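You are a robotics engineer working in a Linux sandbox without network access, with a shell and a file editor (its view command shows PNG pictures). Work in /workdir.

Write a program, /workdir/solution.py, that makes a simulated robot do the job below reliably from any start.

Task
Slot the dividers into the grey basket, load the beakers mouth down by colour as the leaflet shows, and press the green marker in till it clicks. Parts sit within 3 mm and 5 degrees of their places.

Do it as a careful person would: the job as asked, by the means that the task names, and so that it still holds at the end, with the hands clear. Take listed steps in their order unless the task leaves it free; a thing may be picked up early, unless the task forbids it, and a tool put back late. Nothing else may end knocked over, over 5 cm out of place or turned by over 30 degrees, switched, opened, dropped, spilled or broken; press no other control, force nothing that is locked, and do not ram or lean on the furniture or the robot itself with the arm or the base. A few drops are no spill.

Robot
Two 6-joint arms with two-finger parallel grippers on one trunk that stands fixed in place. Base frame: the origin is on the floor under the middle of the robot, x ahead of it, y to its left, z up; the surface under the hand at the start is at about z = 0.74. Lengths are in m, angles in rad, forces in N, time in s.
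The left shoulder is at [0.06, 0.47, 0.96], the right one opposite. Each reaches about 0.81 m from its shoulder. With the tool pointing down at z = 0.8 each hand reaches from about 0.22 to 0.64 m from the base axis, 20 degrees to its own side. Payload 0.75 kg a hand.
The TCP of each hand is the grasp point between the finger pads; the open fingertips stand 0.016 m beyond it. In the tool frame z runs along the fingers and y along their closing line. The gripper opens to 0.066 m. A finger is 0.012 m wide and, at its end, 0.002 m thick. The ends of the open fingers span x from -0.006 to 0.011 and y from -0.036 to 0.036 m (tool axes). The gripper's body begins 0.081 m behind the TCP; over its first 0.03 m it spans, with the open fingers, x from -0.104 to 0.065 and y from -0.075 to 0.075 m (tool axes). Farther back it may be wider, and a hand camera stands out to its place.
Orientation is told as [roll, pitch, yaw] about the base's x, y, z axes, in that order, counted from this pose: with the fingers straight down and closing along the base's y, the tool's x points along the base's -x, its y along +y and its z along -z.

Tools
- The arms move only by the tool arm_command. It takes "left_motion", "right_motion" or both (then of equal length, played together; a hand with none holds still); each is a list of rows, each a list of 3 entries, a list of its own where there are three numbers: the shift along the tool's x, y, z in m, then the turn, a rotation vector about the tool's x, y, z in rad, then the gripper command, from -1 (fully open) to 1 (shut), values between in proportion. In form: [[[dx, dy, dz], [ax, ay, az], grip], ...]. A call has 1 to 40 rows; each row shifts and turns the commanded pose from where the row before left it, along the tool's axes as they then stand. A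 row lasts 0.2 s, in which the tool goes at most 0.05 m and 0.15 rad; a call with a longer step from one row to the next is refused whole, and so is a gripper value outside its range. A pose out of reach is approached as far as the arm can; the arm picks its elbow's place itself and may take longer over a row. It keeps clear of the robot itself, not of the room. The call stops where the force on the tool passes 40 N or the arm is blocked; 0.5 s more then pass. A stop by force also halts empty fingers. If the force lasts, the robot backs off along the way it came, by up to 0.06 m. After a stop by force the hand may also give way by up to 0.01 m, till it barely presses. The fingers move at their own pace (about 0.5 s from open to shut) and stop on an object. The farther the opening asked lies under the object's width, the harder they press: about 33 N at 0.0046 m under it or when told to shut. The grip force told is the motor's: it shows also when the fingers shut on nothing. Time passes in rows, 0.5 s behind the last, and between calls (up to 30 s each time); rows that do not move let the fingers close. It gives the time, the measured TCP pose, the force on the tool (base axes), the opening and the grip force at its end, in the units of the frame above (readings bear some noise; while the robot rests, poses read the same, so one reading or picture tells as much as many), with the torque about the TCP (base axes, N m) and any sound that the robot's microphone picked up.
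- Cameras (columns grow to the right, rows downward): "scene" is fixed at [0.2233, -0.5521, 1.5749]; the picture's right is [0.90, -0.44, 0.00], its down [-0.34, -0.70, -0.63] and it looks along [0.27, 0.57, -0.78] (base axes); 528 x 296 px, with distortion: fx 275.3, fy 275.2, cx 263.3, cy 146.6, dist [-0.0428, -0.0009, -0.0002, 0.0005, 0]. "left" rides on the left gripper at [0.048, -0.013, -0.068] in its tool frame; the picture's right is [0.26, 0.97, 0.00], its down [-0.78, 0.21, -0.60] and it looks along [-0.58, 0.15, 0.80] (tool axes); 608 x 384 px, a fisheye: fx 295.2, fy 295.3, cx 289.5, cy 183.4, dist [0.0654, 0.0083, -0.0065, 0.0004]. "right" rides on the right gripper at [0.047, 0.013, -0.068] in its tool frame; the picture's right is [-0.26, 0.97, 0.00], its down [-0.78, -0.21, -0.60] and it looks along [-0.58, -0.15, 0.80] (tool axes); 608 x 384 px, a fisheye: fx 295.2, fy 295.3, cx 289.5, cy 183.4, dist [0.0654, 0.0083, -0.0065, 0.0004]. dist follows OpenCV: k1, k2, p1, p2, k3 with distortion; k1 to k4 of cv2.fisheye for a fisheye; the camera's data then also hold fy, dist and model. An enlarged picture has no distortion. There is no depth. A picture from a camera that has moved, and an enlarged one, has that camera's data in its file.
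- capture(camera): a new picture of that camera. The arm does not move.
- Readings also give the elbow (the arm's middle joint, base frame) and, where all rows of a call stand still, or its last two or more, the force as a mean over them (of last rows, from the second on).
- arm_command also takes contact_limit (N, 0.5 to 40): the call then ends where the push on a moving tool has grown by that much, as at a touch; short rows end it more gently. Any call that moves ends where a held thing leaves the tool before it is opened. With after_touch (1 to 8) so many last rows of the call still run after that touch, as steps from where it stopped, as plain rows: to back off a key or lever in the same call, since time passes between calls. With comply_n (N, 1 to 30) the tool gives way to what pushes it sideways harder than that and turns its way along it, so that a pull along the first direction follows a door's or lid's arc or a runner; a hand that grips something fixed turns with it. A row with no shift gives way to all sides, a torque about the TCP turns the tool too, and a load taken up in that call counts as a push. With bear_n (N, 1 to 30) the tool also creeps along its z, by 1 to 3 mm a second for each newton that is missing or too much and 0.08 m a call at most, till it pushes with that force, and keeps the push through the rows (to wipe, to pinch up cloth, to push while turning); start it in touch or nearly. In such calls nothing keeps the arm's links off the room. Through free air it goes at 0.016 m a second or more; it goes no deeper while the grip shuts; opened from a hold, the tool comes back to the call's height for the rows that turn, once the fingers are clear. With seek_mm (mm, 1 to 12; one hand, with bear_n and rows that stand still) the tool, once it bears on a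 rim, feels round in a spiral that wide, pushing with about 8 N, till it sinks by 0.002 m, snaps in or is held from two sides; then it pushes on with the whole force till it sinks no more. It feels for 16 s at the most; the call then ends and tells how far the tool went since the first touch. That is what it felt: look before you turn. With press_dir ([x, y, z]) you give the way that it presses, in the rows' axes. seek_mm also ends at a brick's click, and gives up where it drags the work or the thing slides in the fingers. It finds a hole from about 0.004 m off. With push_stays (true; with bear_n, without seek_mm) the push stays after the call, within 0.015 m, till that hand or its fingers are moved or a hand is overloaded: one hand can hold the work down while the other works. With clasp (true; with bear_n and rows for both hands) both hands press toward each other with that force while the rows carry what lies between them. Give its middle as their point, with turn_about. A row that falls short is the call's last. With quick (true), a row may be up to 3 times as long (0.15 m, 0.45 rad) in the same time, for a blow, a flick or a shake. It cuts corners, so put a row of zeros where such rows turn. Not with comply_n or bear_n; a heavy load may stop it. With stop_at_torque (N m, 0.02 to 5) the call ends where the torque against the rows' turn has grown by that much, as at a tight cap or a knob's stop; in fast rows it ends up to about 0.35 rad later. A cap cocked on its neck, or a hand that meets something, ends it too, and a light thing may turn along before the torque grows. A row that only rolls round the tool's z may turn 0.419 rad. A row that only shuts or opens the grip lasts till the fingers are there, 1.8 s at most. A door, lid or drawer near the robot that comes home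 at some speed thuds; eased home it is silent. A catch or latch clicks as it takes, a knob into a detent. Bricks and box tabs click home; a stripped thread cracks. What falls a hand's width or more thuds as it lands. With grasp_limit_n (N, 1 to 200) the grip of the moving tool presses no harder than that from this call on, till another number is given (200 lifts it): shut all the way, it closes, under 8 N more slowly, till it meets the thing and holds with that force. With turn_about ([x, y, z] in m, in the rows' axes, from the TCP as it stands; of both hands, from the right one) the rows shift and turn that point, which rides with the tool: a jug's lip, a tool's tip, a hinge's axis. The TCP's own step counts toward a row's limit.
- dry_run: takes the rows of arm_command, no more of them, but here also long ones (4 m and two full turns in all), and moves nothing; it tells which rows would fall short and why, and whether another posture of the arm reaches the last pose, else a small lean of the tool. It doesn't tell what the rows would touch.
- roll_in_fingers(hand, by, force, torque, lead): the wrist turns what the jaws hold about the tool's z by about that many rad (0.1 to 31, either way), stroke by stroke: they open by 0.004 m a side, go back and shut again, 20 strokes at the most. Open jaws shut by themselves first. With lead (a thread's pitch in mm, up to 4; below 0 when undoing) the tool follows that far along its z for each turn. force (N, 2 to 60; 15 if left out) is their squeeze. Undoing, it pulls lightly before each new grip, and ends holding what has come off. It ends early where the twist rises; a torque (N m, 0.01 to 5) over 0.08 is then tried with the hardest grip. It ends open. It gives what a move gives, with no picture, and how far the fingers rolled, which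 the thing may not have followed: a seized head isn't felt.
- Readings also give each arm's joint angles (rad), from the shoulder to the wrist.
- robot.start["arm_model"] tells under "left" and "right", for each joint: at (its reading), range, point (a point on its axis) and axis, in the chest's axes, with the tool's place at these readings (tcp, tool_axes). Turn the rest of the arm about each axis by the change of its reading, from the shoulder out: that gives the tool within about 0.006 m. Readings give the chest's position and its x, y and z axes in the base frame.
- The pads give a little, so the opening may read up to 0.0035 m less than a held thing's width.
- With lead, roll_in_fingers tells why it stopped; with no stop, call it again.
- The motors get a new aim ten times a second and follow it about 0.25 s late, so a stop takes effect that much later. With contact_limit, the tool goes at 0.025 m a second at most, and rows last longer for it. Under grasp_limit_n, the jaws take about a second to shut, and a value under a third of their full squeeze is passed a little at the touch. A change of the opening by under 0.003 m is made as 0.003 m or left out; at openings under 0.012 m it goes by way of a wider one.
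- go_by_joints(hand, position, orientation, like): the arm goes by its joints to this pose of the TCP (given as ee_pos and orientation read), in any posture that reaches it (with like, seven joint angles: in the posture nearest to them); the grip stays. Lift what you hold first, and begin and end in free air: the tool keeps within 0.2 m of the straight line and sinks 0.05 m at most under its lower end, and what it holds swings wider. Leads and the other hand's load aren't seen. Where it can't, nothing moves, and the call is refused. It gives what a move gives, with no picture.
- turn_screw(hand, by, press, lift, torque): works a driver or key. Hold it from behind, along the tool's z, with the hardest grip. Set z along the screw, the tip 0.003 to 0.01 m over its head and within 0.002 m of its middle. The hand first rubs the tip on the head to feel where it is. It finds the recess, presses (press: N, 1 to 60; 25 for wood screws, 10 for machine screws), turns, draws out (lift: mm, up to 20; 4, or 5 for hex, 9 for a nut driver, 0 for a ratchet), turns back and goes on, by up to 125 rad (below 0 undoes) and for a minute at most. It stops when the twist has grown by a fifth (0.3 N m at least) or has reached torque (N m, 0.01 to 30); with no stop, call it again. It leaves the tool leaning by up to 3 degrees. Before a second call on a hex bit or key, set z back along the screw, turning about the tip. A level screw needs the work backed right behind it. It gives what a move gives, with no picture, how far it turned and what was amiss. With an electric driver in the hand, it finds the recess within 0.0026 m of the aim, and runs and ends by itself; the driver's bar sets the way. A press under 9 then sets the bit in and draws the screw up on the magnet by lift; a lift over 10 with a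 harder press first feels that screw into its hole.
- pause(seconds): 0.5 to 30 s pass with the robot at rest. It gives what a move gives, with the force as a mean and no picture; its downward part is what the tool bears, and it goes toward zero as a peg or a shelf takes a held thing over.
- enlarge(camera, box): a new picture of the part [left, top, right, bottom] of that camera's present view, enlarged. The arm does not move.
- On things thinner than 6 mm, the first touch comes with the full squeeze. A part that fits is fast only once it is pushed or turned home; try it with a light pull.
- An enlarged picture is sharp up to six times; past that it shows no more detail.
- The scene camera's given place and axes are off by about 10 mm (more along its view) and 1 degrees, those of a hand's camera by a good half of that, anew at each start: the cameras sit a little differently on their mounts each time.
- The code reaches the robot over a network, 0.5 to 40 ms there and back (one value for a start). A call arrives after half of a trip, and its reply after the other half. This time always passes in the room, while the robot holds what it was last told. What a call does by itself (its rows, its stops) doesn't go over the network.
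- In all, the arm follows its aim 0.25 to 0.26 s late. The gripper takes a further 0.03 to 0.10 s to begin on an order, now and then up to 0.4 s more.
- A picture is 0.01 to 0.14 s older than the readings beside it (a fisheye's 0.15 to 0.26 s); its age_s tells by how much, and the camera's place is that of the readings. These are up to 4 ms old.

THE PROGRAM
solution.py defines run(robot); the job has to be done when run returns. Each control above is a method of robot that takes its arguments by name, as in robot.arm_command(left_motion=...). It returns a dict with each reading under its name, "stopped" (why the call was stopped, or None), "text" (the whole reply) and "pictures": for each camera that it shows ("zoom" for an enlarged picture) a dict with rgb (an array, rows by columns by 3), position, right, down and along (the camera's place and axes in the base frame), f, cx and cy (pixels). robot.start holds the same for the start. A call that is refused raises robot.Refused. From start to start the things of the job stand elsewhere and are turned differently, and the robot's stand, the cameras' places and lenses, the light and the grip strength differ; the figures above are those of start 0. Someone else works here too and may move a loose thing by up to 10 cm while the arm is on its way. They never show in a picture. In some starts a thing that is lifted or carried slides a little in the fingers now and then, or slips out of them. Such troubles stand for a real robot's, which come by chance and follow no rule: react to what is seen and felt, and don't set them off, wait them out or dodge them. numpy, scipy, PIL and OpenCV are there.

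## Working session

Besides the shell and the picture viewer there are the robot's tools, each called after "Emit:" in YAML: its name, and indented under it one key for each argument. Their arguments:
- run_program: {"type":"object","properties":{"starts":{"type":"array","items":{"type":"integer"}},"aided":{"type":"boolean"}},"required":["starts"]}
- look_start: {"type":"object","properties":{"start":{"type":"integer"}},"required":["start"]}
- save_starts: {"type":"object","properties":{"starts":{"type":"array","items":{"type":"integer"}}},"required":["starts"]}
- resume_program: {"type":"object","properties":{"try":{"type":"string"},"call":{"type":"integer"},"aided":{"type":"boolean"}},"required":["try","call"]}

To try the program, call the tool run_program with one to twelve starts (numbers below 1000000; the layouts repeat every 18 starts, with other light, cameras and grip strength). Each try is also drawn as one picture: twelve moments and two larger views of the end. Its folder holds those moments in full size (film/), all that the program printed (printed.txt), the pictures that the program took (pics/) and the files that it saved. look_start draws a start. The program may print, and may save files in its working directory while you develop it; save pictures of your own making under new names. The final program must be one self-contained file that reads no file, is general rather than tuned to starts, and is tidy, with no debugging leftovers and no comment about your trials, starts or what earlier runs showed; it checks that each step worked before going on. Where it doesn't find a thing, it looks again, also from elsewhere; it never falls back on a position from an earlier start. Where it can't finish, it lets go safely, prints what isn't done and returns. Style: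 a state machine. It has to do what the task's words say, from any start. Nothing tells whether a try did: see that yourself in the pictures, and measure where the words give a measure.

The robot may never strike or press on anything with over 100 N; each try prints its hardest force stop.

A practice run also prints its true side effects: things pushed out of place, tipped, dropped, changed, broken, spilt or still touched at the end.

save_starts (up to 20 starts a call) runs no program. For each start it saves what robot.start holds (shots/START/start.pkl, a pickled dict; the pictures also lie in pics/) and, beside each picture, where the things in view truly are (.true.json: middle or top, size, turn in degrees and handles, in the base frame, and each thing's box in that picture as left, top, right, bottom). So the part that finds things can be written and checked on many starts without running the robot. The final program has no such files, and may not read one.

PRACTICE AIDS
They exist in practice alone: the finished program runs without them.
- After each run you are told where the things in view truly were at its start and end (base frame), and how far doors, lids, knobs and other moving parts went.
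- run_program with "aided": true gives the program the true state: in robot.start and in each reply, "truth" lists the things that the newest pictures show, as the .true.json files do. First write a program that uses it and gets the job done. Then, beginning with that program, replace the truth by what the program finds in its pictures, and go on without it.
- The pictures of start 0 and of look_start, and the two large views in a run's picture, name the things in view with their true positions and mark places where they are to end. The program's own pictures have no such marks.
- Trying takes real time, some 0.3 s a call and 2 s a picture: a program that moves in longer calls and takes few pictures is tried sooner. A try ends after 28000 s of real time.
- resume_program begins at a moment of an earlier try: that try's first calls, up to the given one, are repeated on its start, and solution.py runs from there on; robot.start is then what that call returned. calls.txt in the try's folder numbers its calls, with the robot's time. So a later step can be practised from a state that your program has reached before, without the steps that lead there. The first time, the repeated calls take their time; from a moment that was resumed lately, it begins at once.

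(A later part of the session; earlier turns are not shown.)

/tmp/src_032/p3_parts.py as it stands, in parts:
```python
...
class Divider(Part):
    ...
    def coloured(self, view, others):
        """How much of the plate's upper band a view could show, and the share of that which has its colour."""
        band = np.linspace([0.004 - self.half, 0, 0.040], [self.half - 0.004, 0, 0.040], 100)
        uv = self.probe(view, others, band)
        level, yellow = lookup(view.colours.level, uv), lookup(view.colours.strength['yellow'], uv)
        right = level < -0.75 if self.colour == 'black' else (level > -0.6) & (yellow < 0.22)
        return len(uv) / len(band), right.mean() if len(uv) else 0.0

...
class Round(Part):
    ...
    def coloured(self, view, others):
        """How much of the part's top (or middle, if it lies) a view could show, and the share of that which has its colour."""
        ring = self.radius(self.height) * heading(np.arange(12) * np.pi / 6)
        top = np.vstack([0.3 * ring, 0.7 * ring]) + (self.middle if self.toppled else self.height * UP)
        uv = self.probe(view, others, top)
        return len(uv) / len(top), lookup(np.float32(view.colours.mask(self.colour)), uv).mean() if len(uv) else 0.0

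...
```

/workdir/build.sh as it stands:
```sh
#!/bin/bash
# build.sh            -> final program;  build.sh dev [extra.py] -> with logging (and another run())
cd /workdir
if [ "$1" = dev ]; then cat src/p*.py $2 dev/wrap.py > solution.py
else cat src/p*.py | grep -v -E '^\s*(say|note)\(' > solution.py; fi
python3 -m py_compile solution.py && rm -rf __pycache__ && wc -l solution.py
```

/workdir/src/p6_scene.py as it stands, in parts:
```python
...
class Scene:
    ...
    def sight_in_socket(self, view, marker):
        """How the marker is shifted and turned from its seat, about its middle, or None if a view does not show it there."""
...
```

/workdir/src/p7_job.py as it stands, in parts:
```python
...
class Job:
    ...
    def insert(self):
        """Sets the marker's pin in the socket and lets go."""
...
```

View /tmp/a.png

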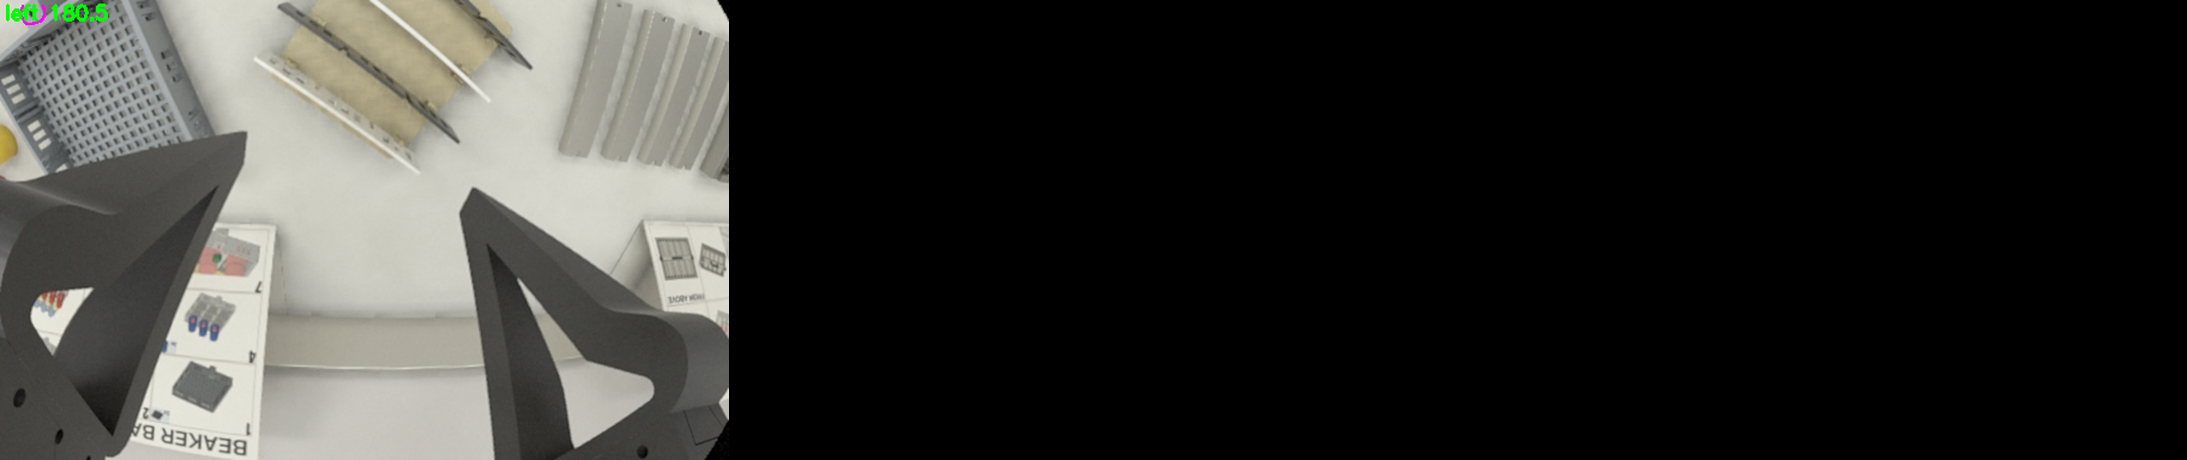

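```bash
cd /workdir && python3 - <<'E'
import sys; sys.path.insert(0,'/workdir/dev'); from ed import sub
sub('p6', "if self.sight_in_socket(view, marker) is not None:\n", "if marker.coloured(view, self.parts)[1] > 0.6 and self.sight_in_socket(view, marker) is not None:\n")
E
cat src/p1_geometry.py
```

```text
"""Slots four dividers into the basket, loads nine beakers by colour and presses the marker home.

The joint readings are only roughly right, so every grasp and every insertion is aimed with the
camera of the hand that does it: models of the parts are fitted to the edges in its pictures.
"""
import collections
import enum
import functools
import itertools

import cv2
import numpy as np
from scipy.spatial.transform import Rotation

# ----------------------------------------------------------------------------------------------
# Dimensions (m)
# ----------------------------------------------------------------------------------------------

TABLE = 0.74

# Basket frame: origin on the table under the middle of the floor, the marker's boss towards -y.
BASKET_HALF = np.array([0.1175, 0.110])
WALL = 0.007
RIM = 0.052
FLOOR = 0.006
GRID_PITCH = np.array([0.015, 0.014])
GRID_HOLE = np.array([0.0098, 0.0089])
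CELL_PITCH = np.array([0.075, 0.070])
BOSS = np.array([[-0.015, -0.136, 0.0], [0.015, -0.110, RIM]])
SOCKET = np.array([0.0, -0.123, RIM])
SOCKET_RADIUS = 0.00475

# Divider frame: origin in the middle of the lower edge, x along it, z up.
DIVIDER_LENGTH = {'black': 0.219, 'white': 0.204}
DIVIDER_PITCH = {'black': 0.075, 'white': 0.070}
DIVIDER_HEIGHT = 0.044
DIVIDER_THICKNESS = 0.004
STAND_HALF = np.array([0.085, 0.100])
STAND_PITCH = 0.052
STAND_FLOOR = 0.006

# Beaker and marker frames: origin in the middle of the mouth or of the cap's underside, z up.
BEAKER_PROFILE = ((0.02845, 0.0), (0.0256, 0.056), (0.0238, 0.072), (0.02265, 0.0865), (0.0216, 0.088))
CAP_PROFILE = ((0.011, 0.0), (0.011, 0.013), (0.009, 0.015))
PIN_LENGTH = 0.010
MARKER_STROKE = 0.006
BLOCK_HEIGHT = 0.014

# In the tool's frame: the point between the pads at which things are held, and the end of the shut fingers.
PINCH = np.array([0.0015, 0.0, 0.011])
FINGERTIP = np.array([0.002, 0.0, 0.0155])
OPEN_GAP = 0.066

UP = np.array([0.0, 0.0, 1.0])
TOOL_DOWN = np.diag([-1.0, 1.0, -1.0])
HALF_TURN = np.diag([-1.0, -1.0, 1.0, 1.0])


# ----------------------------------------------------------------------------------------------
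# Rigid transforms
# ----------------------------------------------------------------------------------------------

def pose(rotation=None, position=(0, 0, 0)):
    T = np.eye(4)
    if rotation is not None:
        T[:3, :3] = rotation
    T[:3, 3] = position
    return T


def shift(*vector):
    return pose(None, np.ravel(vector))


def inverse(T):
    return pose(T[:3, :3].T, -T[:3, :3].T @ T[:3, 3])


def rot(vector):
    return Rotation.from_rotvec(np.array(vector, float)).as_matrix()


def rotvec(R):
    return Rotation.from_matrix(R[:3, :3]).as_rotvec()


def small_pose(x):
    """The pose of a 6-vector (shift, then rotation vector), or the poses of an array of them."""
    T = np.tile(np.eye(4), np.shape(x)[:-1] + (1, 1))
    T[..., :3, :3], T[..., :3, 3] = rot(x[..., 3:]), x[..., :3]
    return T


def pose_vector(T):
    return np.r_[T[:3, 3], rotvec(T)]


def flat_pose(x, y, yaw, z=TABLE):
    return pose(rot([0, 0, yaw]), [x, y, z])


def yaw_of(T):
    return np.arctan2(T[1, 0], T[0, 0])


def lean_of(T):
    return np.arccos(np.clip(T[2, 2], -1, 1))


def apply(T, points):
    return np.asarray(points) @ T[:3, :3].T + T[:3, 3]


def apply_each(poses, points):
    """Some points as placed by each of an array of poses."""
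    return np.einsum('...ij,nj->...ni', poses[..., :3, :3], points) + poses[..., None, :3, 3]


def unit(v):
    return v / (np.linalg.norm(v, axis=-1, keepdims=True) + 1e-12)


def wrap(angle, period=2 * np.pi):
    return (angle + period / 2) % period - period / 2


def heading(angle):
    return np.stack([np.cos(angle), np.sin(angle), np.zeros_like(angle, float)], -1)


def turn(angle):
    return pose(rot(angle * UP))


def levelled(T, z=TABLE):
    return flat_pose(T[0, 3], T[1, 3], yaw_of(T), z)


def about(pivot, T):
    """The motion T, taken about a pivot instead of the origin."""
    return shift(pivot) @ T @ shift(-np.asarray(pivot))


def between(a, b, share):
    """The pose at a share of the straight way from a to b."""
    return pose(rot(rotvec(b @ inverse(a)) * share) @ a[:3, :3], a[:3, 3] + share * (b[:3, 3] - a[:3, 3]))


def tool_pose(point, yaw, tilt):
    """The pinch at a point, the fingers swung by tilt from straight down towards yaw and closing across that."""
    R = rot([0, 0, yaw]) @ rot([0, -tilt, 0]) @ TOOL_DOWN
    return pose(R, point - R @ PINCH)


def box_corners(box):
    return np.array(list(itertools.product(*np.transpose(box))))
```

```bash
cd /workdir && ./build.sh dev && cp solution.py /tmp/sol_036.py
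```

```text
2939 solution.py
```

Emit:
run_program:
  starts: [1000,1001,1002,1003,1004,1005,1006,1007,1008,1009,1010,1011]
  aided: true

```text
start 1000: the program ran to its end; ended at 1437 s after 1078 calls; force stops 0; side effects: none; picture: runs/036_start1000/film.png
truly, at the start (base frame, m): grey beaker basket middle [0.537, 0.049, 0.766], turned -74.0 degrees; long black divider middle [0.442, 0.436, 0.768], turned -126.0 degrees; short white divider middle [0.485, 0.406, 0.768], turned 54.0 degrees; long black divider middle [0.527, 0.375, 0.768], turned -126.0 degrees; short white divider middle [0.569, 0.345, 0.768], turned 54.0 degrees; blue beaker middle [0.322, -0.097, 0.784], turned 84.0 degrees; blue beaker middle [0.475, -0.257, 0.784], turned 82.0 degrees; blue beaker middle [0.658, -0.352, 0.784], turned 116.0 degrees; yellow beaker middle [0.336, -0.255, 0.784], turned 66.0 degrees; yellow beaker middle [0.562, -0.341, 0.784], turned 72.0 degrees; yellow beaker middle [0.595, -0.172, 0.784], turned 90.0 degrees; red beaker middle [0.42, -0.357, 0.784], turned 114.0 degrees; red beaker middle [0.462, -0.16, 0.784], turned 92.0 degrees; red beaker middle [0.682, -0.231, 0.784], turned 63.0 degrees; green marker middle [0.313, 0.279, 0.756], turned -76.0 degrees; marker block middle [0.313, 0.279, 0.747], turned -76.0 degrees
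truly, at the end (base frame, m): grey beaker basket middle [0.495, 0.056, 0.766], turned -91.0 degrees; long black divider middle [0.473, 0.057, 0.768], turned 89.0 degrees; short white divider middle [0.508, 0.094, 0.768], turned -1.0 degrees; long black divider middle [0.543, 0.056, 0.768], turned 89.0 degrees; short white divider middle [0.507, 0.02, 0.768], turned -1.0 degrees; blue beaker middle [0.578, 0.055, 0.79], turned 106.0 degrees; blue beaker middle [0.579, 0.129, 0.79], turned 126.0 degrees; blue beaker middle [0.578, -0.019, 0.79], turned 148.0 degrees; yellow beaker middle [0.509, 0.131, 0.79], turned 120.0 degrees; yellow beaker middle [0.506, -0.02, 0.79], turned 105.0 degrees; yellow beaker middle [0.508, 0.057, 0.79], turned 124.0 degrees; red beaker middle [0.439, 0.132, 0.79], turned 168.0 degrees; red beaker middle [0.438, -0.018, 0.79], turned 102.0 degrees; red beaker middle [0.438, 0.059, 0.79], turned 107.0 degrees; green marker middle [0.385, 0.058, 0.794], turned -65.0 degrees; divider stand middle [0.504, 0.391, 0.75], turned -126.0 degrees

start 1001: the program ran to its end; ended at 2075 s after 1605 calls; force stops 0; side effects: none; picture: runs/036_start1001/film.png
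truly, at the start (base frame, m): grey beaker basket middle [0.508, -0.013, 0.766], turned -100.0 degrees; long black divider middle [0.443, 0.275, 0.768], turned -75.0 degrees; short white divider middle [0.493, 0.288, 0.768], turned 105.0 degrees; long black divider middle [0.543, 0.301, 0.768], turned -75.0 degrees; short white divider middle [0.594, 0.314, 0.768], turned 105.0 degrees; blue beaker middle [0.32, -0.224, 0.784], turned 70.0 degrees; blue beaker middle [0.459, -0.329, 0.784], turned 92.0 degrees; blue beaker middle [0.68, -0.449, 0.784], turned 111.0 degrees; yellow beaker middle [0.316, -0.341, 0.784], turned 120.0 degrees; yellow beaker middle [0.47, -0.433, 0.784], turned 97.0 degrees; yellow beaker middle [0.611, -0.243, 0.784], turned 64.0 degrees; red beaker middle [0.33, -0.431, 0.784], turned 87.0 degrees; red beaker middle [0.485, -0.218, 0.784], turned 89.0 degrees; red beaker middle [0.621, -0.347, 0.784], turned 87.0 degrees; green marker middle [0.322, 0.199, 0.756], turned -61.0 degrees; marker block middle [0.322, 0.199, 0.747], turned -61.0 degrees
truly, at the end (base frame, m): grey beaker basket middle [0.483, 0.02, 0.766], turned -111.0 degrees; long black divider middle [0.462, 0.028, 0.768], turned -111.0 degrees; short white divider middle [0.508, 0.051, 0.768], turned 159.0 degrees; long black divider middle [0.527, 0.003, 0.768], turned -112.0 degrees; short white divider middle [0.481, -0.02, 0.768], turned 159.0 degrees; blue beaker middle [0.588, 0.059, 0.79], turned 115.0 degrees; blue beaker middle [0.533, -0.08, 0.79], turned 129.0 degrees; blue beaker middle [0.559, -0.01, 0.79], turned 157.0 degrees; yellow beaker middle [0.522, 0.086, 0.79], turned -170.0 degrees; yellow beaker middle [0.468, -0.055, 0.79], turned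 102.0 degrees; yellow beaker middle [0.495, 0.016, 0.79], turned 89.0 degrees; red beaker middle [0.402, -0.028, 0.79], turned 99.0 degrees; red beaker middle [0.43, 0.042, 0.79], turned 123.0 degrees; green marker middle [0.322, 0.199, 0.756], turned -61.0 degrees; black filter handle middle [0.35, 0.6, 0.765], turned -90.0 degrees; handle block middle [0.35, 0.6, 0.747], turned -90.0 degrees
pick: the blue beaker has left the right hand
set: the red beaker has left the left hand
not done: a red beaker is not in its place
not done: a green marker is not in its place

start 1002: the program ran to its end; ended at 1420 s after 1027 calls; force stops 0; side effects: none; picture: runs/036_start1002/film.png
truly, at the start (base frame, m): grey beaker basket middle [0.409, 0.058, 0.766], turned -90.0 degrees; long black divider middle [0.446, 0.386, 0.768], turned -122.0 degrees; short white divider middle [0.49, 0.358, 0.768], turned 58.0 degrees; long black divider middle [0.534, 0.331, 0.768], turned -122.0 degrees; short white divider middle [0.578, 0.303, 0.768], turned 58.0 degrees; blue beaker middle [0.318, -0.137, 0.784], turned 78.0 degrees; blue beaker middle [0.435, -0.24, 0.784], turned 105.0 degrees; blue beaker middle [0.53, -0.364, 0.784], turned 87.0 degrees; yellow beaker middle [0.283, -0.243, 0.784], turned 91.0 degrees; yellow beaker middle [0.445, -0.336, 0.784], turned 90.0 degrees; yellow beaker middle [0.517, -0.152, 0.784], turned 92.0 degrees; red beaker middle [0.333, -0.354, 0.784], turned 102.0 degrees; red beaker middle [0.433, -0.124, 0.784], turned 82.0 degrees; red beaker middle [0.545, -0.234, 0.784], turned 93.0 degrees; green marker middle [0.331, 0.291, 0.756], turned -104.0 degrees; marker block middle [0.331, 0.291, 0.747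], turned -104.0 degrees
truly, at the end (base frame, m): grey beaker basket middle [0.411, 0.057, 0.766], turned -89.0 degrees; long black divider middle [0.459, 0.058, 0.768], turned 91.0 degrees; short white divider middle [0.425, 0.02, 0.768], turned 1.0 degrees; long black divider middle [0.389, 0.057, 0.768], turned 91.0 degrees; short white divider middle [0.423, 0.095, 0.768], turned 1.0 degrees; blue beaker middle [0.495, 0.058, 0.79], turned 78.0 degrees; blue beaker middle [0.495, -0.019, 0.79], turned 116.0 degrees; blue beaker middle [0.494, 0.133, 0.79], turned 155.0 degrees; yellow beaker middle [0.424, 0.132, 0.79], turned 115.0 degrees; yellow beaker middle [0.425, 0.057, 0.79], turned 124.0 degrees; yellow beaker middle [0.424, -0.018, 0.79], turned 104.0 degrees; red beaker middle [0.354, 0.131, 0.79], turned 124.0 degrees; red beaker middle [0.354, 0.056, 0.79], turned 94.0 degrees; red beaker middle [0.355, -0.017, 0.79], turned 118.0 degrees; green marker middle [0.302, 0.056, 0.795], turned -104.0 degrees; marker block middle [0.331, 0.291, 0.747], turned -104.0 degrees

start 1003: the program ran to its end; ended at 1537 s after 1101 calls; force stops 0; side effects: none; picture: runs/036_start1003/film.png
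truly, at the start (base frame, m): grey beaker basket middle [0.517, 0.223, 0.766], turned -91.0 degrees; long black divider middle [0.398, 0.499, 0.768], turned -89.0 degrees; short white divider middle [0.45, 0.5, 0.768], turned 91.0 degrees; long black divider middle [0.502, 0.501, 0.768], turned -89.0 degrees; short white divider middle [0.554, 0.502, 0.768], turned 91.0 degrees; blue beaker middle [0.4, 0.041, 0.784], turned 104.0 degrees; blue beaker middle [0.474, -0.108, 0.784], turned 79.0 degrees; blue beaker middle [0.594, -0.229, 0.784], turned 101.0 degrees; yellow beaker middle [0.362, -0.101, 0.784], turned 72.0 degrees; yellow beaker middle [0.467, -0.192, 0.784], turned 81.0 degrees; yellow beaker middle [0.574, 0.003, 0.784], turned 111.0 degrees; red beaker middle [0.352, -0.218, 0.784], turned 98.0 degrees; red beaker middle [0.482, -0.023, 0.784], turned 84.0 degrees; red beaker middle [0.617, -0.094, 0.784], turned 85.0 degrees; green marker middle [0.295, 0.349, 0.756], turned -101.0 degrees; marker block middle [0.295, 0.349, 0.747], turned -101.0 degrees
truly, at the end (base frame, m): grey beaker basket middle [0.522, 0.22, 0.766], turned -91.0 degrees; long black divider middle [0.57, 0.22, 0.768], turned 89.0 degrees; short white divider middle [0.534, 0.182, 0.768], turned -1.0 degrees; long black divider middle [0.5, 0.221, 0.768], turned 89.0 degrees; short white divider middle [0.536, 0.257, 0.768], turned -1.0 degrees; blue beaker middle [0.603, 0.143, 0.79], turned 115.0 degrees; blue beaker middle [0.605, 0.219, 0.79], turned 113.0 degrees; blue beaker middle [0.606, 0.294, 0.79], turned -172.0 degrees; yellow beaker middle [0.535, 0.219, 0.79], turned 94.0 degrees; yellow beaker middle [0.537, 0.295, 0.79], turned 147.0 degrees; yellow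 beaker middle [0.532, 0.145, 0.79], turned 130.0 degrees; red beaker middle [0.466, 0.296, 0.79], turned 130.0 degrees; red beaker middle [0.463, 0.145, 0.79], turned 84.0 degrees; red beaker middle [0.465, 0.221, 0.79], turned 129.0 degrees; green marker middle [0.411, 0.223, 0.795], turned -114.0 degrees; divider stand middle [0.476, 0.5, 0.75], turned -89.0 degrees

start 1004: the program ran to its end; ended at 1413 s after 1019 calls; force stops 0; side effects: none; picture: runs/036_start1004/film.png
truly, at the start (base frame, m): grey beaker basket middle [0.504, -0.025, 0.766], turned -76.0 degrees; long black divider middle [0.424, 0.298, 0.768], turned -108.0 degrees; short white divider middle [0.474, 0.282, 0.768], turned 72.0 degrees; long black divider middle [0.523, 0.267, 0.768], turned -108.0 degrees; short white divider middle [0.573, 0.251, 0.768], turned 72.0 degrees; blue beaker middle [0.315, -0.222, 0.784], turned 85.0 degrees; blue beaker middle [0.491, -0.332, 0.784], turned 91.0 degrees; blue beaker middle [0.636, -0.464, 0.784], turned 98.0 degrees; yellow beaker middle [0.378, -0.308, 0.784], turned 84.0 degrees; yellow beaker middle [0.493, -0.427, 0.784], turned 57.0 degrees; yellow beaker middle [0.576, -0.263, 0.784], turned 77.0 degrees; red beaker middle [0.361, -0.466, 0.784], turned 120.0 degrees; red beaker middle [0.491, -0.242, 0.784], turned 104.0 degrees; red beaker middle [0.656, -0.298, 0.784], turned 91.0 degrees; green marker middle [0.296, 0.084, 0.756], turned -97.0 degrees; marker block middle [0.296, 0.084, 0.747], turned -97.0 degrees
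truly, at the end (base frame, m): grey beaker basket middle [0.494, -0.004, 0.766], turned -94.0 degrees; long black divider middle [0.472, -0.003, 0.768], turned -94.0 degrees; short white divider middle [0.509, 0.033, 0.768], turned 176.0 degrees; long black divider middle [0.541, -0.007, 0.768], turned -94.0 degrees; short white divider middle [0.503, -0.043, 0.768], turned 176.0 degrees; blue beaker middle [0.582, 0.065, 0.79], turned 115.0 degrees; blue beaker middle [0.572, -0.084, 0.79], turned 109.0 degrees; blue beaker middle [0.577, -0.009, 0.79], turned 134.0 degrees; yellow beaker middle [0.502, -0.08, 0.79], turned 102.0 degrees; yellow beaker middle [0.511, 0.07, 0.79], turned 120.0 degrees; yellow beaker middle [0.507, -0.006, 0.79], turned 106.0 degrees; red beaker middle [0.433, -0.075, 0.79], turned 160.0 degrees; red beaker middle [0.437, 0.0, 0.79], turned 133.0 degrees; red beaker middle [0.442, 0.074, 0.79], turned 142.0 degrees; green marker middle [0.384, 0.003, 0.795], turned -67.0 degrees; black filter handle middle [0.35, 0.6, 0.765], turned -90.0 degrees
pick: the right hand has missed the blue beaker

start 1005: the program ran to its end; ended at 1708 s after 1268 calls; force stops 0; side effects: none; picture: runs/036_start1005/film.png
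truly, at the start (base frame, m): grey beaker basket middle [0.532, 0.062, 0.766], turned 22.0 degrees; long black divider middle [0.521, 0.358, 0.768], turned -89.0 degrees; short white divider middle [0.573, 0.359, 0.768], turned 91.0 degrees; long black divider middle [0.625, 0.359, 0.768], turned -89.0 degrees; short white divider middle [0.677, 0.36, 0.768], turned 91.0 degrees; blue beaker middle [0.407, -0.158, 0.784], turned 61.0 degrees; blue beaker middle [0.501, -0.249, 0.784], turned 93.0 degrees; blue beaker middle [0.653, -0.324, 0.784], turned 86.0 degrees; yellow beaker middle [0.41, -0.261, 0.784], turned 85.0 degrees; yellow beaker middle [0.549, -0.355, 0.784], turned 83.0 degrees; yellow beaker middle [0.647, -0.173, 0.784], turned 92.0 degrees; red beaker middle [0.449, -0.381, 0.784], turned 65.0 degrees; red beaker middle [0.505, -0.153, 0.784], turned 82.0 degrees; red beaker middle [0.631, -0.247, 0.784], turned 90.0 degrees; green marker middle [0.373, 0.268, 0.756], turned -109.0 degrees; marker block middle [0.373, 0.268, 0.747], turned -109.0 degrees
truly, at the end (base frame, m): grey beaker basket middle [0.515, 0.09, 0.766], turned -1.0 degrees; long black divider middle [0.515, 0.138, 0.768], turned -1.0 degrees; short white divider middle [0.478, 0.104, 0.768], turned 89.0 degrees; long black divider middle [0.514, 0.068, 0.768], turned -1.0 degrees; short white divider middle [0.553, 0.102, 0.768], turned 89.0 degrees; blue beaker middle [0.516, 0.172, 0.79], turned 93.0 degrees; blue beaker middle [0.441, 0.173, 0.79], turned 140.0 degrees; blue beaker middle [0.591, 0.172, 0.79], turned 152.0 degrees; yellow beaker middle [0.591, 0.101, 0.79], turned 119.0 degrees; yellow beaker middle [0.44, 0.103, 0.79], turned 127.0 degrees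; yellow beaker middle [0.515, 0.102, 0.79], turned 83.0 degrees; red beaker middle [0.44, 0.035, 0.79], turned 109.0 degrees; red beaker middle [0.514, 0.032, 0.79], turned 80.0 degrees; red beaker middle [0.589, 0.031, 0.79], turned 114.0 degrees; green marker middle [0.513, -0.02, 0.794], turned -20.0 degrees; marker block middle [0.372, 0.268, 0.747], turned -109.0 degrees
pick: the red beaker has left the left hand

start 1006: the program ran to its end; ended at 1398 s after 1048 calls; force stops 0; side effects: none; picture: runs/036_start1006/film.png
truly, at the start (base frame, m): grey beaker basket middle [0.467, 0.033, 0.766], turned -88.0 degrees; long black divider middle [0.45, 0.316, 0.768], turned -83.0 degrees; short white divider middle [0.502, 0.322, 0.768], turned 97.0 degrees; long black divider middle [0.554, 0.328, 0.768], turned -83.0 degrees; short white divider middle [0.605, 0.335, 0.768], turned 97.0 degrees; blue beaker middle [0.287, -0.149, 0.784], turned 112.0 degrees; blue beaker middle [0.414, -0.287, 0.784], turned 96.0 degrees; blue beaker middle [0.627, -0.371, 0.784], turned 81.0 degrees; yellow beaker middle [0.33, -0.282, 0.784], turned 76.0 degrees; yellow beaker middle [0.5, -0.421, 0.784], turned 113.0 degrees; yellow beaker middle [0.527, -0.148, 0.784], turned 79.0 degrees; red beaker middle [0.324, -0.388, 0.784], turned 122.0 degrees; red beaker middle [0.399, -0.19, 0.784], turned 86.0 degrees; red beaker middle [0.501, -0.267, 0.784], turned 91.0 degrees; green marker middle [0.336, 0.219, 0.756], turned -116.0 degrees; marker block middle [0.336, 0.219, 0.747], turned -116.0 degrees
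truly, at the end (base frame, m): grey beaker basket middle [0.454, 0.044, 0.766], turned -89.0 degrees; long black divider middle [0.432, 0.043, 0.768], turned -89.0 degrees; short white divider middle [0.467, 0.081, 0.768], turned -179.0 degrees; long black divider middle [0.502, 0.045, 0.768], turned -89.0 degrees; short white divider middle [0.468, 0.007, 0.768], turned -179.0 degrees; blue beaker middle [0.537, 0.046, 0.79], turned 112.0 degrees; blue beaker middle [0.535, 0.12, 0.79], turned 169.0 degrees; blue beaker middle [0.539, -0.03, 0.79], turned 116.0 degrees; yellow beaker middle [0.465, 0.119, 0.79], turned 135.0 degrees; yellow beaker middle [0.469, -0.031, 0.79], turned 149.0 degrees; yellow beaker middle [0.467, 0.044, 0.79], turned 91.0 degrees; red beaker middle [0.398, -0.031, 0.79], turned 156.0 degrees; red beaker middle [0.397, 0.044, 0.79], turned 109.0 degrees; red beaker middle [0.396, 0.118, 0.79], turned 147.0 degrees; green marker middle [0.344, 0.042, 0.795], turned -93.0 degrees; black filter handle middle [0.3, 0.65, 0.765], turned -90.0 degrees

start 1007: the program ran to its end; ended at 1157 s after 845 calls; force stops 0; side effects: none; picture: runs/036_start1007/film.png
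truly, at the start (base frame, m): grey beaker basket middle [0.392, 0.024, 0.766], turned -3.0 degrees; long black divider middle [0.407, 0.28, 0.768], turned -53.0 degrees; short white divider middle [0.448, 0.312, 0.768], turned 127.0 degrees; long black divider middle [0.49, 0.343, 0.768], turned -53.0 degrees; short white divider middle [0.531, 0.375, 0.768], turned 127.0 degrees; blue beaker middle [0.302, -0.149, 0.784], turned 91.0 degrees; blue beaker middle [0.42, -0.235, 0.784], turned 101.0 degrees; blue beaker middle [0.531, -0.368, 0.784], turned 85.0 degrees; yellow beaker middle [0.313, -0.257, 0.784], turned 98.0 degrees; yellow beaker middle [0.445, -0.346, 0.784], turned 68.0 degrees; yellow beaker middle [0.584, -0.142, 0.784], turned 59.0 degrees; red beaker middle [0.336, -0.372, 0.784], turned 98.0 degrees; red beaker middle [0.445, -0.151, 0.784], turned 88.0 degrees; red beaker middle [0.56, -0.275, 0.784], turned 119.0 degrees; green marker middle [0.283, 0.202, 0.756], turned -66.0 degrees; marker block middle [0.283, 0.202, 0.747], turned -66.0 degrees
truly, at the end (base frame, m): grey beaker basket middle [0.392, 0.023, 0.766], turned -3.0 degrees; long black divider middle [0.395, 0.071, 0.768], turned -3.0 degrees; short white divider middle [0.43, 0.035, 0.768], turned 87.0 degrees; long black divider middle [0.391, 0.001, 0.768], turned -3.0 degrees; short white divider middle [0.356, 0.038, 0.768], turned 87.0 degrees; blue beaker middle [0.471, 0.102, 0.79], turned 122.0 degrees; blue beaker middle [0.321, 0.11, 0.79], turned 133.0 degrees; blue beaker middle [0.396, 0.106, 0.79], turned 148.0 degrees; yellow beaker middle [0.319, 0.039, 0.79], turned 106.0 degrees; yellow beaker middle [0.393, 0.036, 0.79], turned 99.0 degrees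; yellow beaker middle [0.468, 0.031, 0.79], turned 79.0 degrees; red beaker middle [0.315, -0.031, 0.79], turned 129.0 degrees; red beaker middle [0.39, -0.034, 0.79], turned 97.0 degrees; red beaker middle [0.465, -0.036, 0.79], turned 139.0 degrees; green marker middle [0.387, -0.087, 0.795], turned 9.0 degrees; divider stand middle [0.469, 0.327, 0.75], turned -53.0 degrees

start 1008: the program ran to its end; ended at 1311 s after 973 calls; force stops 0; side effects: none; picture: runs/036_start1008/film.png
truly, at the start (base frame, m): grey beaker basket middle [0.461, 0.056, 0.766], turned -72.0 degrees; long black divider middle [0.462, 0.365, 0.768], turned -78.0 degrees; short white divider middle [0.512, 0.376, 0.768], turned 102.0 degrees; long black divider middle [0.563, 0.387, 0.768], turned -78.0 degrees; short white divider middle [0.614, 0.398, 0.768], turned 102.0 degrees; blue beaker middle [0.329, -0.161, 0.784], turned 108.0 degrees; blue beaker middle [0.449, -0.258, 0.784], turned 92.0 degrees; blue beaker middle [0.608, -0.335, 0.784], turned 83.0 degrees; yellow beaker middle [0.31, -0.247, 0.784], turned 84.0 degrees; yellow beaker middle [0.465, -0.341, 0.784], turned 103.0 degrees; yellow beaker middle [0.584, -0.146, 0.784], turned 106.0 degrees; red beaker middle [0.322, -0.337, 0.784], turned 83.0 degrees; red beaker middle [0.418, -0.144, 0.784], turned 76.0 degrees; red beaker middle [0.576, -0.234, 0.784], turned 90.0 degrees; green marker middle [0.349, 0.337, 0.756], turned -118.0 degrees; marker block middle [0.349, 0.337, 0.747], turned -118.0 degrees
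truly, at the end (base frame, m): grey beaker basket middle [0.443, 0.068, 0.766], turned -72.0 degrees; long black divider middle [0.422, 0.061, 0.768], turned -72.0 degrees; short white divider middle [0.443, 0.108, 0.768], turned -161.0 degrees; long black divider middle [0.488, 0.083, 0.768], turned -72.0 degrees; short white divider middle [0.466, 0.037, 0.768], turned -162.0 degrees; blue beaker middle [0.522, 0.095, 0.79], turned 126.0 degrees; blue beaker middle [0.498, 0.165, 0.79], turned 144.0 degrees; blue beaker middle [0.545, 0.022, 0.79], turned 122.0 degrees; yellow beaker middle [0.431, 0.144, 0.79], turned 126.0 degrees; yellow beaker middle [0.478, 0.001, 0.79], turned 132.0 degrees; yellow beaker middle [0.455, 0.072, 0.79], turned 124.0 degrees; red beaker middle [0.412, -0.02, 0.79], turned 113.0 degrees; red beaker middle [0.389, 0.051, 0.79], turned 94.0 degrees; red beaker middle [0.366, 0.121, 0.79], turned 132.0 degrees; green marker middle [0.339, 0.033, 0.795], turned -112.0 degrees; marker block middle [0.349, 0.338, 0.747], turned -118.0 degrees

start 1009: the program ran to its end; ended at 1268 s after 920 calls; force stops 0; side effects: none; picture: runs/036_start1009/film.png
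truly, at the start (base frame, m): grey beaker basket middle [0.478, 0.018, 0.766], turned 82.0 degrees; long black divider middle [0.454, 0.346, 0.768], turned -97.0 degrees; short white divider middle [0.506, 0.34, 0.768], turned 83.0 degrees; long black divider middle [0.558, 0.334, 0.768], turned -97.0 degrees; short white divider middle [0.609, 0.328, 0.768], turned 83.0 degrees; blue beaker middle [0.39, -0.197, 0.784], turned 83.0 degrees; blue beaker middle [0.54, -0.296, 0.784], turned 101.0 degrees; blue beaker middle [0.728, -0.345, 0.784], turned 103.0 degrees; yellow beaker middle [0.421, -0.283, 0.784], turned 116.0 degrees; yellow beaker middle [0.571, -0.39, 0.784], turned 109.0 degrees; yellow beaker middle [0.632, -0.209, 0.784], turned 65.0 degrees; red beaker middle [0.39, -0.381, 0.784], turned 93.0 degrees; red beaker middle [0.536, -0.174, 0.784], turned 68.0 degrees; red beaker middle [0.631, -0.293, 0.784], turned 94.0 degrees; green marker middle [0.352, 0.251, 0.756], turned -51.0 degrees; marker block middle [0.352, 0.251, 0.747], turned -51.0 degrees
truly, at the end (base frame, m): grey beaker basket middle [0.449, 0.049, 0.766], turned 104.0 degrees; long black divider middle [0.403, 0.037, 0.768], turned -76.0 degrees; short white divider middle [0.428, 0.082, 0.768], turned -166.0 degrees; long black divider middle [0.471, 0.054, 0.768], turned -76.0 degrees; short white divider middle [0.446, 0.009, 0.768], turned -166.0 degrees; blue beaker middle [0.389, -0.044, 0.79], turned 86.0 degrees; blue beaker middle [0.369, 0.028, 0.79], turned 137.0 degrees; blue beaker middle [0.35, 0.101, 0.79], turned 174.0 degrees; yellow beaker middle [0.457, -0.027, 0.79], turned 142.0 degrees; yellow beaker middle [0.437, 0.045, 0.79], turned 157.0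 degrees; yellow beaker middle [0.418, 0.119, 0.79], turned 114.0 degrees; red beaker middle [0.505, 0.062, 0.79], turned -152.0 degrees; red beaker middle [0.524, -0.01, 0.79], turned 82.0 degrees; red beaker middle [0.487, 0.135, 0.79], turned 98.0 degrees; green marker middle [0.556, 0.076, 0.794], turned 178.0 degrees; divider stand middle [0.53, 0.337, 0.75], turned -97.0 degrees

start 1010: the program ran to its end; ended at 1629 s after 1214 calls; force stops 0; side effects: none; picture: runs/036_start1010/film.png
truly, at the start (base frame, m): grey beaker basket middle [0.463, 0.072, 0.766], turned -12.0 degrees; long black divider middle [0.468, 0.375, 0.768], turned -98.0 degrees; short white divider middle [0.519, 0.368, 0.768], turned 82.0 degrees; long black divider middle [0.571, 0.361, 0.768], turned -98.0 degrees; short white divider middle [0.622, 0.354, 0.768], turned 82.0 degrees; blue beaker middle [0.324, -0.151, 0.784], turned 68.0 degrees; blue beaker middle [0.463, -0.245, 0.784], turned 58.0 degrees; blue beaker middle [0.668, -0.354, 0.784], turned 114.0 degrees; yellow beaker middle [0.343, -0.236, 0.784], turned 84.0 degrees; yellow beaker middle [0.484, -0.375, 0.784], turned 100.0 degrees; yellow beaker middle [0.578, -0.131, 0.784], turned 84.0 degrees; red beaker middle [0.346, -0.371, 0.784], turned 122.0 degrees; red beaker middle [0.444, -0.152, 0.784], turned 89.0 degrees; red beaker middle [0.562, -0.271, 0.784], turned 112.0 degrees; green marker middle [0.365, 0.322, 0.756], turned -79.0 degrees; marker block middle [0.365, 0.322, 0.747], turned -79.0 degrees
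truly, at the end (base frame, m): grey beaker basket middle [0.468, 0.068, 0.766], turned -12.0 degrees; long black divider middle [0.477, 0.115, 0.768], turned -12.0 degrees; short white divider middle [0.434, 0.089, 0.768], turned 78.0 degrees; long black divider middle [0.463, 0.047, 0.768], turned -12.0 degrees; short white divider middle [0.507, 0.074, 0.768], turned 78.0 degrees; blue beaker middle [0.559, 0.135, 0.79], turned 101.0 degrees; blue beaker middle [0.484, 0.15, 0.79], turned 113.0 degrees; blue beaker middle [0.411, 0.165, 0.79], turned 171.0 degrees; yellow beaker middle [0.545, 0.065, 0.79], turned 85.0 degrees; yellow beaker middle [0.397, 0.096, 0.79], turned 145.0 degrees; yellow beaker middle [0.471, 0.081, 0.79], turned 106.0 degrees; red beaker middle [0.384, 0.027, 0.79], turned 144.0 degrees; red beaker middle [0.457, 0.012, 0.79], turned 99.0 degrees; red beaker middle [0.53, -0.003, 0.79], turned 134.0 degrees; green marker middle [0.445, -0.04, 0.794], turned 22.0 degrees; marker block middle [0.365, 0.322, 0.747], turned -79.0 degrees

start 1011: the program ran to its end; ended at 1510 s after 1083 calls; force stops 0; side effects: none; picture: runs/036_start1011/film.png
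truly, at the start (base frame, m): grey beaker basket middle [0.482, 0.007, 0.766], turned 54.0 degrees; long black divider middle [0.454, 0.3, 0.768], turned -72.0 degrees; short white divider middle [0.503, 0.316, 0.768], turned 108.0 degrees; long black divider middle [0.553, 0.331, 0.768], turned -72.0 degrees; short white divider middle [0.602, 0.347, 0.768], turned 108.0 degrees; blue beaker middle [0.394, -0.219, 0.784], turned 100.0 degrees; blue beaker middle [0.499, -0.283, 0.784], turned 104.0 degrees; blue beaker middle [0.567, -0.374, 0.784], turned 103.0 degrees; yellow beaker middle [0.367, -0.303, 0.784], turned 89.0 degrees; yellow beaker middle [0.483, -0.414, 0.784], turned 86.0 degrees; yellow beaker middle [0.605, -0.205, 0.784], turned 94.0 degrees; red beaker middle [0.341, -0.426, 0.784], turned 78.0 degrees; red beaker middle [0.481, -0.205, 0.784], turned 90.0 degrees; red beaker middle [0.593, -0.291, 0.784], turned 95.0 degrees; green marker middle [0.295, 0.247, 0.756], turned -102.0 degrees; marker block middle [0.295, 0.247, 0.747], turned -102.0 degrees
truly, at the end (base frame, m): grey beaker basket middle [0.416, 0.078, 0.766], turned 53.0 degrees; long black divider middle [0.377, 0.107, 0.768], turned -127.0 degrees; short white divider middle [0.428, 0.116, 0.768], turned 143.0 degrees; long black divider middle [0.433, 0.065, 0.768], turned -127.0 degrees; short white divider middle [0.383, 0.056, 0.768], turned 143.0 degrees; blue beaker middle [0.394, 0.187, 0.79], turned 153.0 degrees; blue beaker middle [0.305, 0.068, 0.79], turned 145.0 degrees; blue beaker middle [0.35, 0.129, 0.79], turned 155.0 degrees; yellow beaker middle [0.36, 0.026, 0.79], turned 153.0 degrees; yellow beaker middle [0.45, 0.145, 0.79], turned -167.0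 degrees; yellow beaker middle [0.405, 0.087, 0.79], turned 122.0 degrees; red beaker middle [0.416, -0.016, 0.79], turned 74.0 degrees; red beaker middle [0.507, 0.103, 0.79], turned 75.0 degrees; red beaker middle [0.462, 0.044, 0.79], turned 137.0 degrees; green marker middle [0.503, 0.011, 0.794], turned 176.0 degrees; black filter handle middle [0.35, 0.65, 0.765], turned -90.0 degrees
pick: the right hand has missed the basket
insert: the marker does not go into its socket
```

```bash
cd /workdir; grep TRUTH runs/036*/say.txt | cut -c1-200; grep -E "TROUBLE" runs/036*/say.txt | cut -c1-200
```

```text
runs/036_start1000/say.txt:1437.1 TRUTH 0.8 0.6 1.8 1.0 0.6 0.4 2.0 0.4 1.2 1.0 0.3 2.0 1.3 0.5
runs/036_start1001/say.txt:2075.1 TRUTH 0.8 0.5 0.8 0.9 1.4 1.5 0.7 0.6 0.7 0.4 ? 1.6 1.8 ?
runs/036_start1002/say.txt:1420.5 TRUTH 0.2 0.4 0.4 0.4 1.4 1.1 2.5 1.3 1.0 1.3 1.3 0.0 2.0 1.4
runs/036_start1003/say.txt:1536.8 TRUTH 0.8 0.6 0.4 0.4 0.5 0.4 0.9 0.7 0.8 1.7 0.3 0.0 1.2 1.6/2
runs/036_start1004/say.txt:1412.6 TRUTH 0.9 0.5 1.5 0.8 0.0 0.8 0.7 1.2 1.1 0.4 0.9 0.1 1.1 0.9
runs/036_start1005/say.txt:1708.4 TRUTH 0.8 0.6 0.4 0.4 1.4 1.1 0.5 1.3 1.0 1.0 1.2 1.0 0.7 0.5
runs/036_start1006/say.txt:1397.5 TRUTH 0.2 0.6 0.4 1.0 0.8 0.6 0.8 0.7 0.2 0.7 0.3 1.0 1.0 0.5
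runs/036_start1007/say.txt:1156.8 TRUTH 0.5 0.2 1.0 0.8 0.5 0.4 0.2 1.5 0.3 1.1 1.3 1.0 2.1 0.9/4
runs/036_start1008/say.txt:1311.1 TRUTH 0.7 0.2 1.2 0.8 0.8 1.4 0.3 1.4 0.4 0.6 0.8 0.6 0.9 1.3/3
runs/036_start1009/say.txt:1267.9 TRUTH 0.7 0.7 0.7 0.7 2.4 1.1 0.8 2.5 1.1 0.4 1.5 1.1 1.0 0.7
runs/036_start1010/say.txt:1629.4 TRUTH 1.0 0.7 1.1 0.5 0.9 1.5 1.5 0.5 0.4 0.9 1.5 0.9 0.6 0.7
runs/036_start1011/say.txt:1510.1 TRUTH 0.7 0.6 0.3 0.1 0.4 1.1 1.2 0.5 1.3 1.0 0.4 0.6 0.7 1.3
runs/036_start1001/say.txt: 944.0 TROUBLE the blue beaker has left the right hand
runs/036_start1001/say.txt:1379.8 TROUBLE the red beaker has left the left hand
runs/036_start1004/say.txt: 681.2 TROUBLE the right hand has missed the blue beaker
runs/036_start1005/say.txt:1479.1 TROUBLE the red beaker has left the left hand
runs/036_start1011/say.txt: 187.1 TROUBLE the right hand has missed the basket
runs/036_start1011/say.txt:1308.7 TROUBLE the marker does not go into its socket
```

```bash
cd /workdir && grep -n -E "TROUBLE|stray|move |fallen|gone|found|[A-Z]{4,}" runs/036_start1001/say.txt | awk -F: '$1>0' | cut -c1-200 | tail -75
```

```text
387: 944.0 TROUBLE the blue beaker has left the right hand
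388: 944.0 RECOVER
390: 956.0 CHOOSE
391: 956.0 SCAN
393: 978.5   fallen [(np.float64(0.85), np.float64(0.01)), (np.float64(0.35), np.float64(3.02))]
394: 978.5 stray blue 0.85 lean 0.01 [ 460.91 -326.83  783.61]
396: 978.5 found blue beaker [ 462.38 -326.5   740.  ]
397: 978.5 CHOOSE
398: 978.5 move right blue beaker from [ 462.38 -326.5   740.  ] to [533.37 -71.79 746.  ] final tilt 0.25
399: 978.5 PICK
417:1024.0 CHECK
422:1036.6 CHOOSE
423:1036.6 move right blue beaker from [531.88 -72.95 746.  ] to [533.65 -71.6  746.  ] final tilt 0.25
424:1036.6 PICK
440:1077.1 CHECK
445:1089.2 CHOOSE
446:1089.2 move right yellow beaker from [ 319.   -336.85  740.  ] to [300.    -1.72 740.  ]  tilt 0.00
447:1089.2 PICK
465:1126.1 CHECK
469:1132.5 CHOOSE
470:1132.5 move left yellow beaker from [301.94  -1.39 740.  ] to [521.12  93.51 746.  ] final tilt 0.15
471:1132.5 PICK
489:1183.7 CHECK
493:1194.2 CHOOSE
494:1194.2 move right yellow beaker from [ 615.21 -234.94  740.  ] to [494.89  23.63 746.  ] final tilt 0.40
495:1194.2 PICK
511:1242.1 CHECK
516:1253.5 CHOOSE
517:1253.5 move right yellow beaker from [ 474.68 -427.1   740.  ] to [468.64 -46.63 746.  ] final tilt 0.10
518:1253.5 PICK
536:1302.5 CHECK
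542:1313.2 CHOOSE
543:1313.2 move right red beaker from [ 487.32 -210.63  740.  ] to [300.    -1.72 740.  ]  tilt 0.00
544:1313.2 PICK
560:1349.3 CHECK
563:1355.7 CHOOSE
564:1355.7 move left red beaker from [301.76  -1.73 740.  ] to [456.25 118.69 746.  ] final tilt 0.00
565:1355.7 PICK
574:1379.8 TROUBLE the red beaker has left the left hand
575:1379.8 RECOVER
577:1385.5 CHOOSE
578:1385.5 SCAN
580:1431.2 CHOOSE
581:1431.2 SCAN
584:1477.7 CHOOSE
585:1477.7 SCAN
588:1525.2 CHOOSE
589:1525.2 SCAN
591:1575.8 CHOOSE
592:1575.8 move right red beaker from [ 334.11 -426.75  740.  ] to [402.96 -21.19 746.  ] final tilt 0.00
593:1575.8 PICK
614:1625.5 CHECK
621:1638.9 CHOOSE
622:1638.9 SCAN
625:1679.6 CHOOSE
626:1679.6 SCAN
627:1725.4 CHOOSE
628:1725.4 SCAN
632:1772.2 CHOOSE
633:1772.2 SCAN
635:1822.6 CHOOSE
636:1822.6 move right red beaker from [ 625.7  -339.23  740.  ] to [429.96  49.01 746.  ] final tilt 0.30
637:1822.6 PICK
655:1869.7 CHECK
660:1881.5 CHOOSE
661:1881.5 SCAN
664:1928.5 CHOOSE
665:1928.5 SCAN
667:1974.3 CHOOSE
668:1974.3 SCAN
672:2020.8 CHOOSE
673:2020.8 SCAN
678:2070.0 CHOOSE
679:2070.0 FINISH
681:2075.1 TRUTH 0.8 0.5 0.8 0.9 1.4 1.5 0.7 0.6 0.7 0.4 ? 1.6 1.8 ?
```

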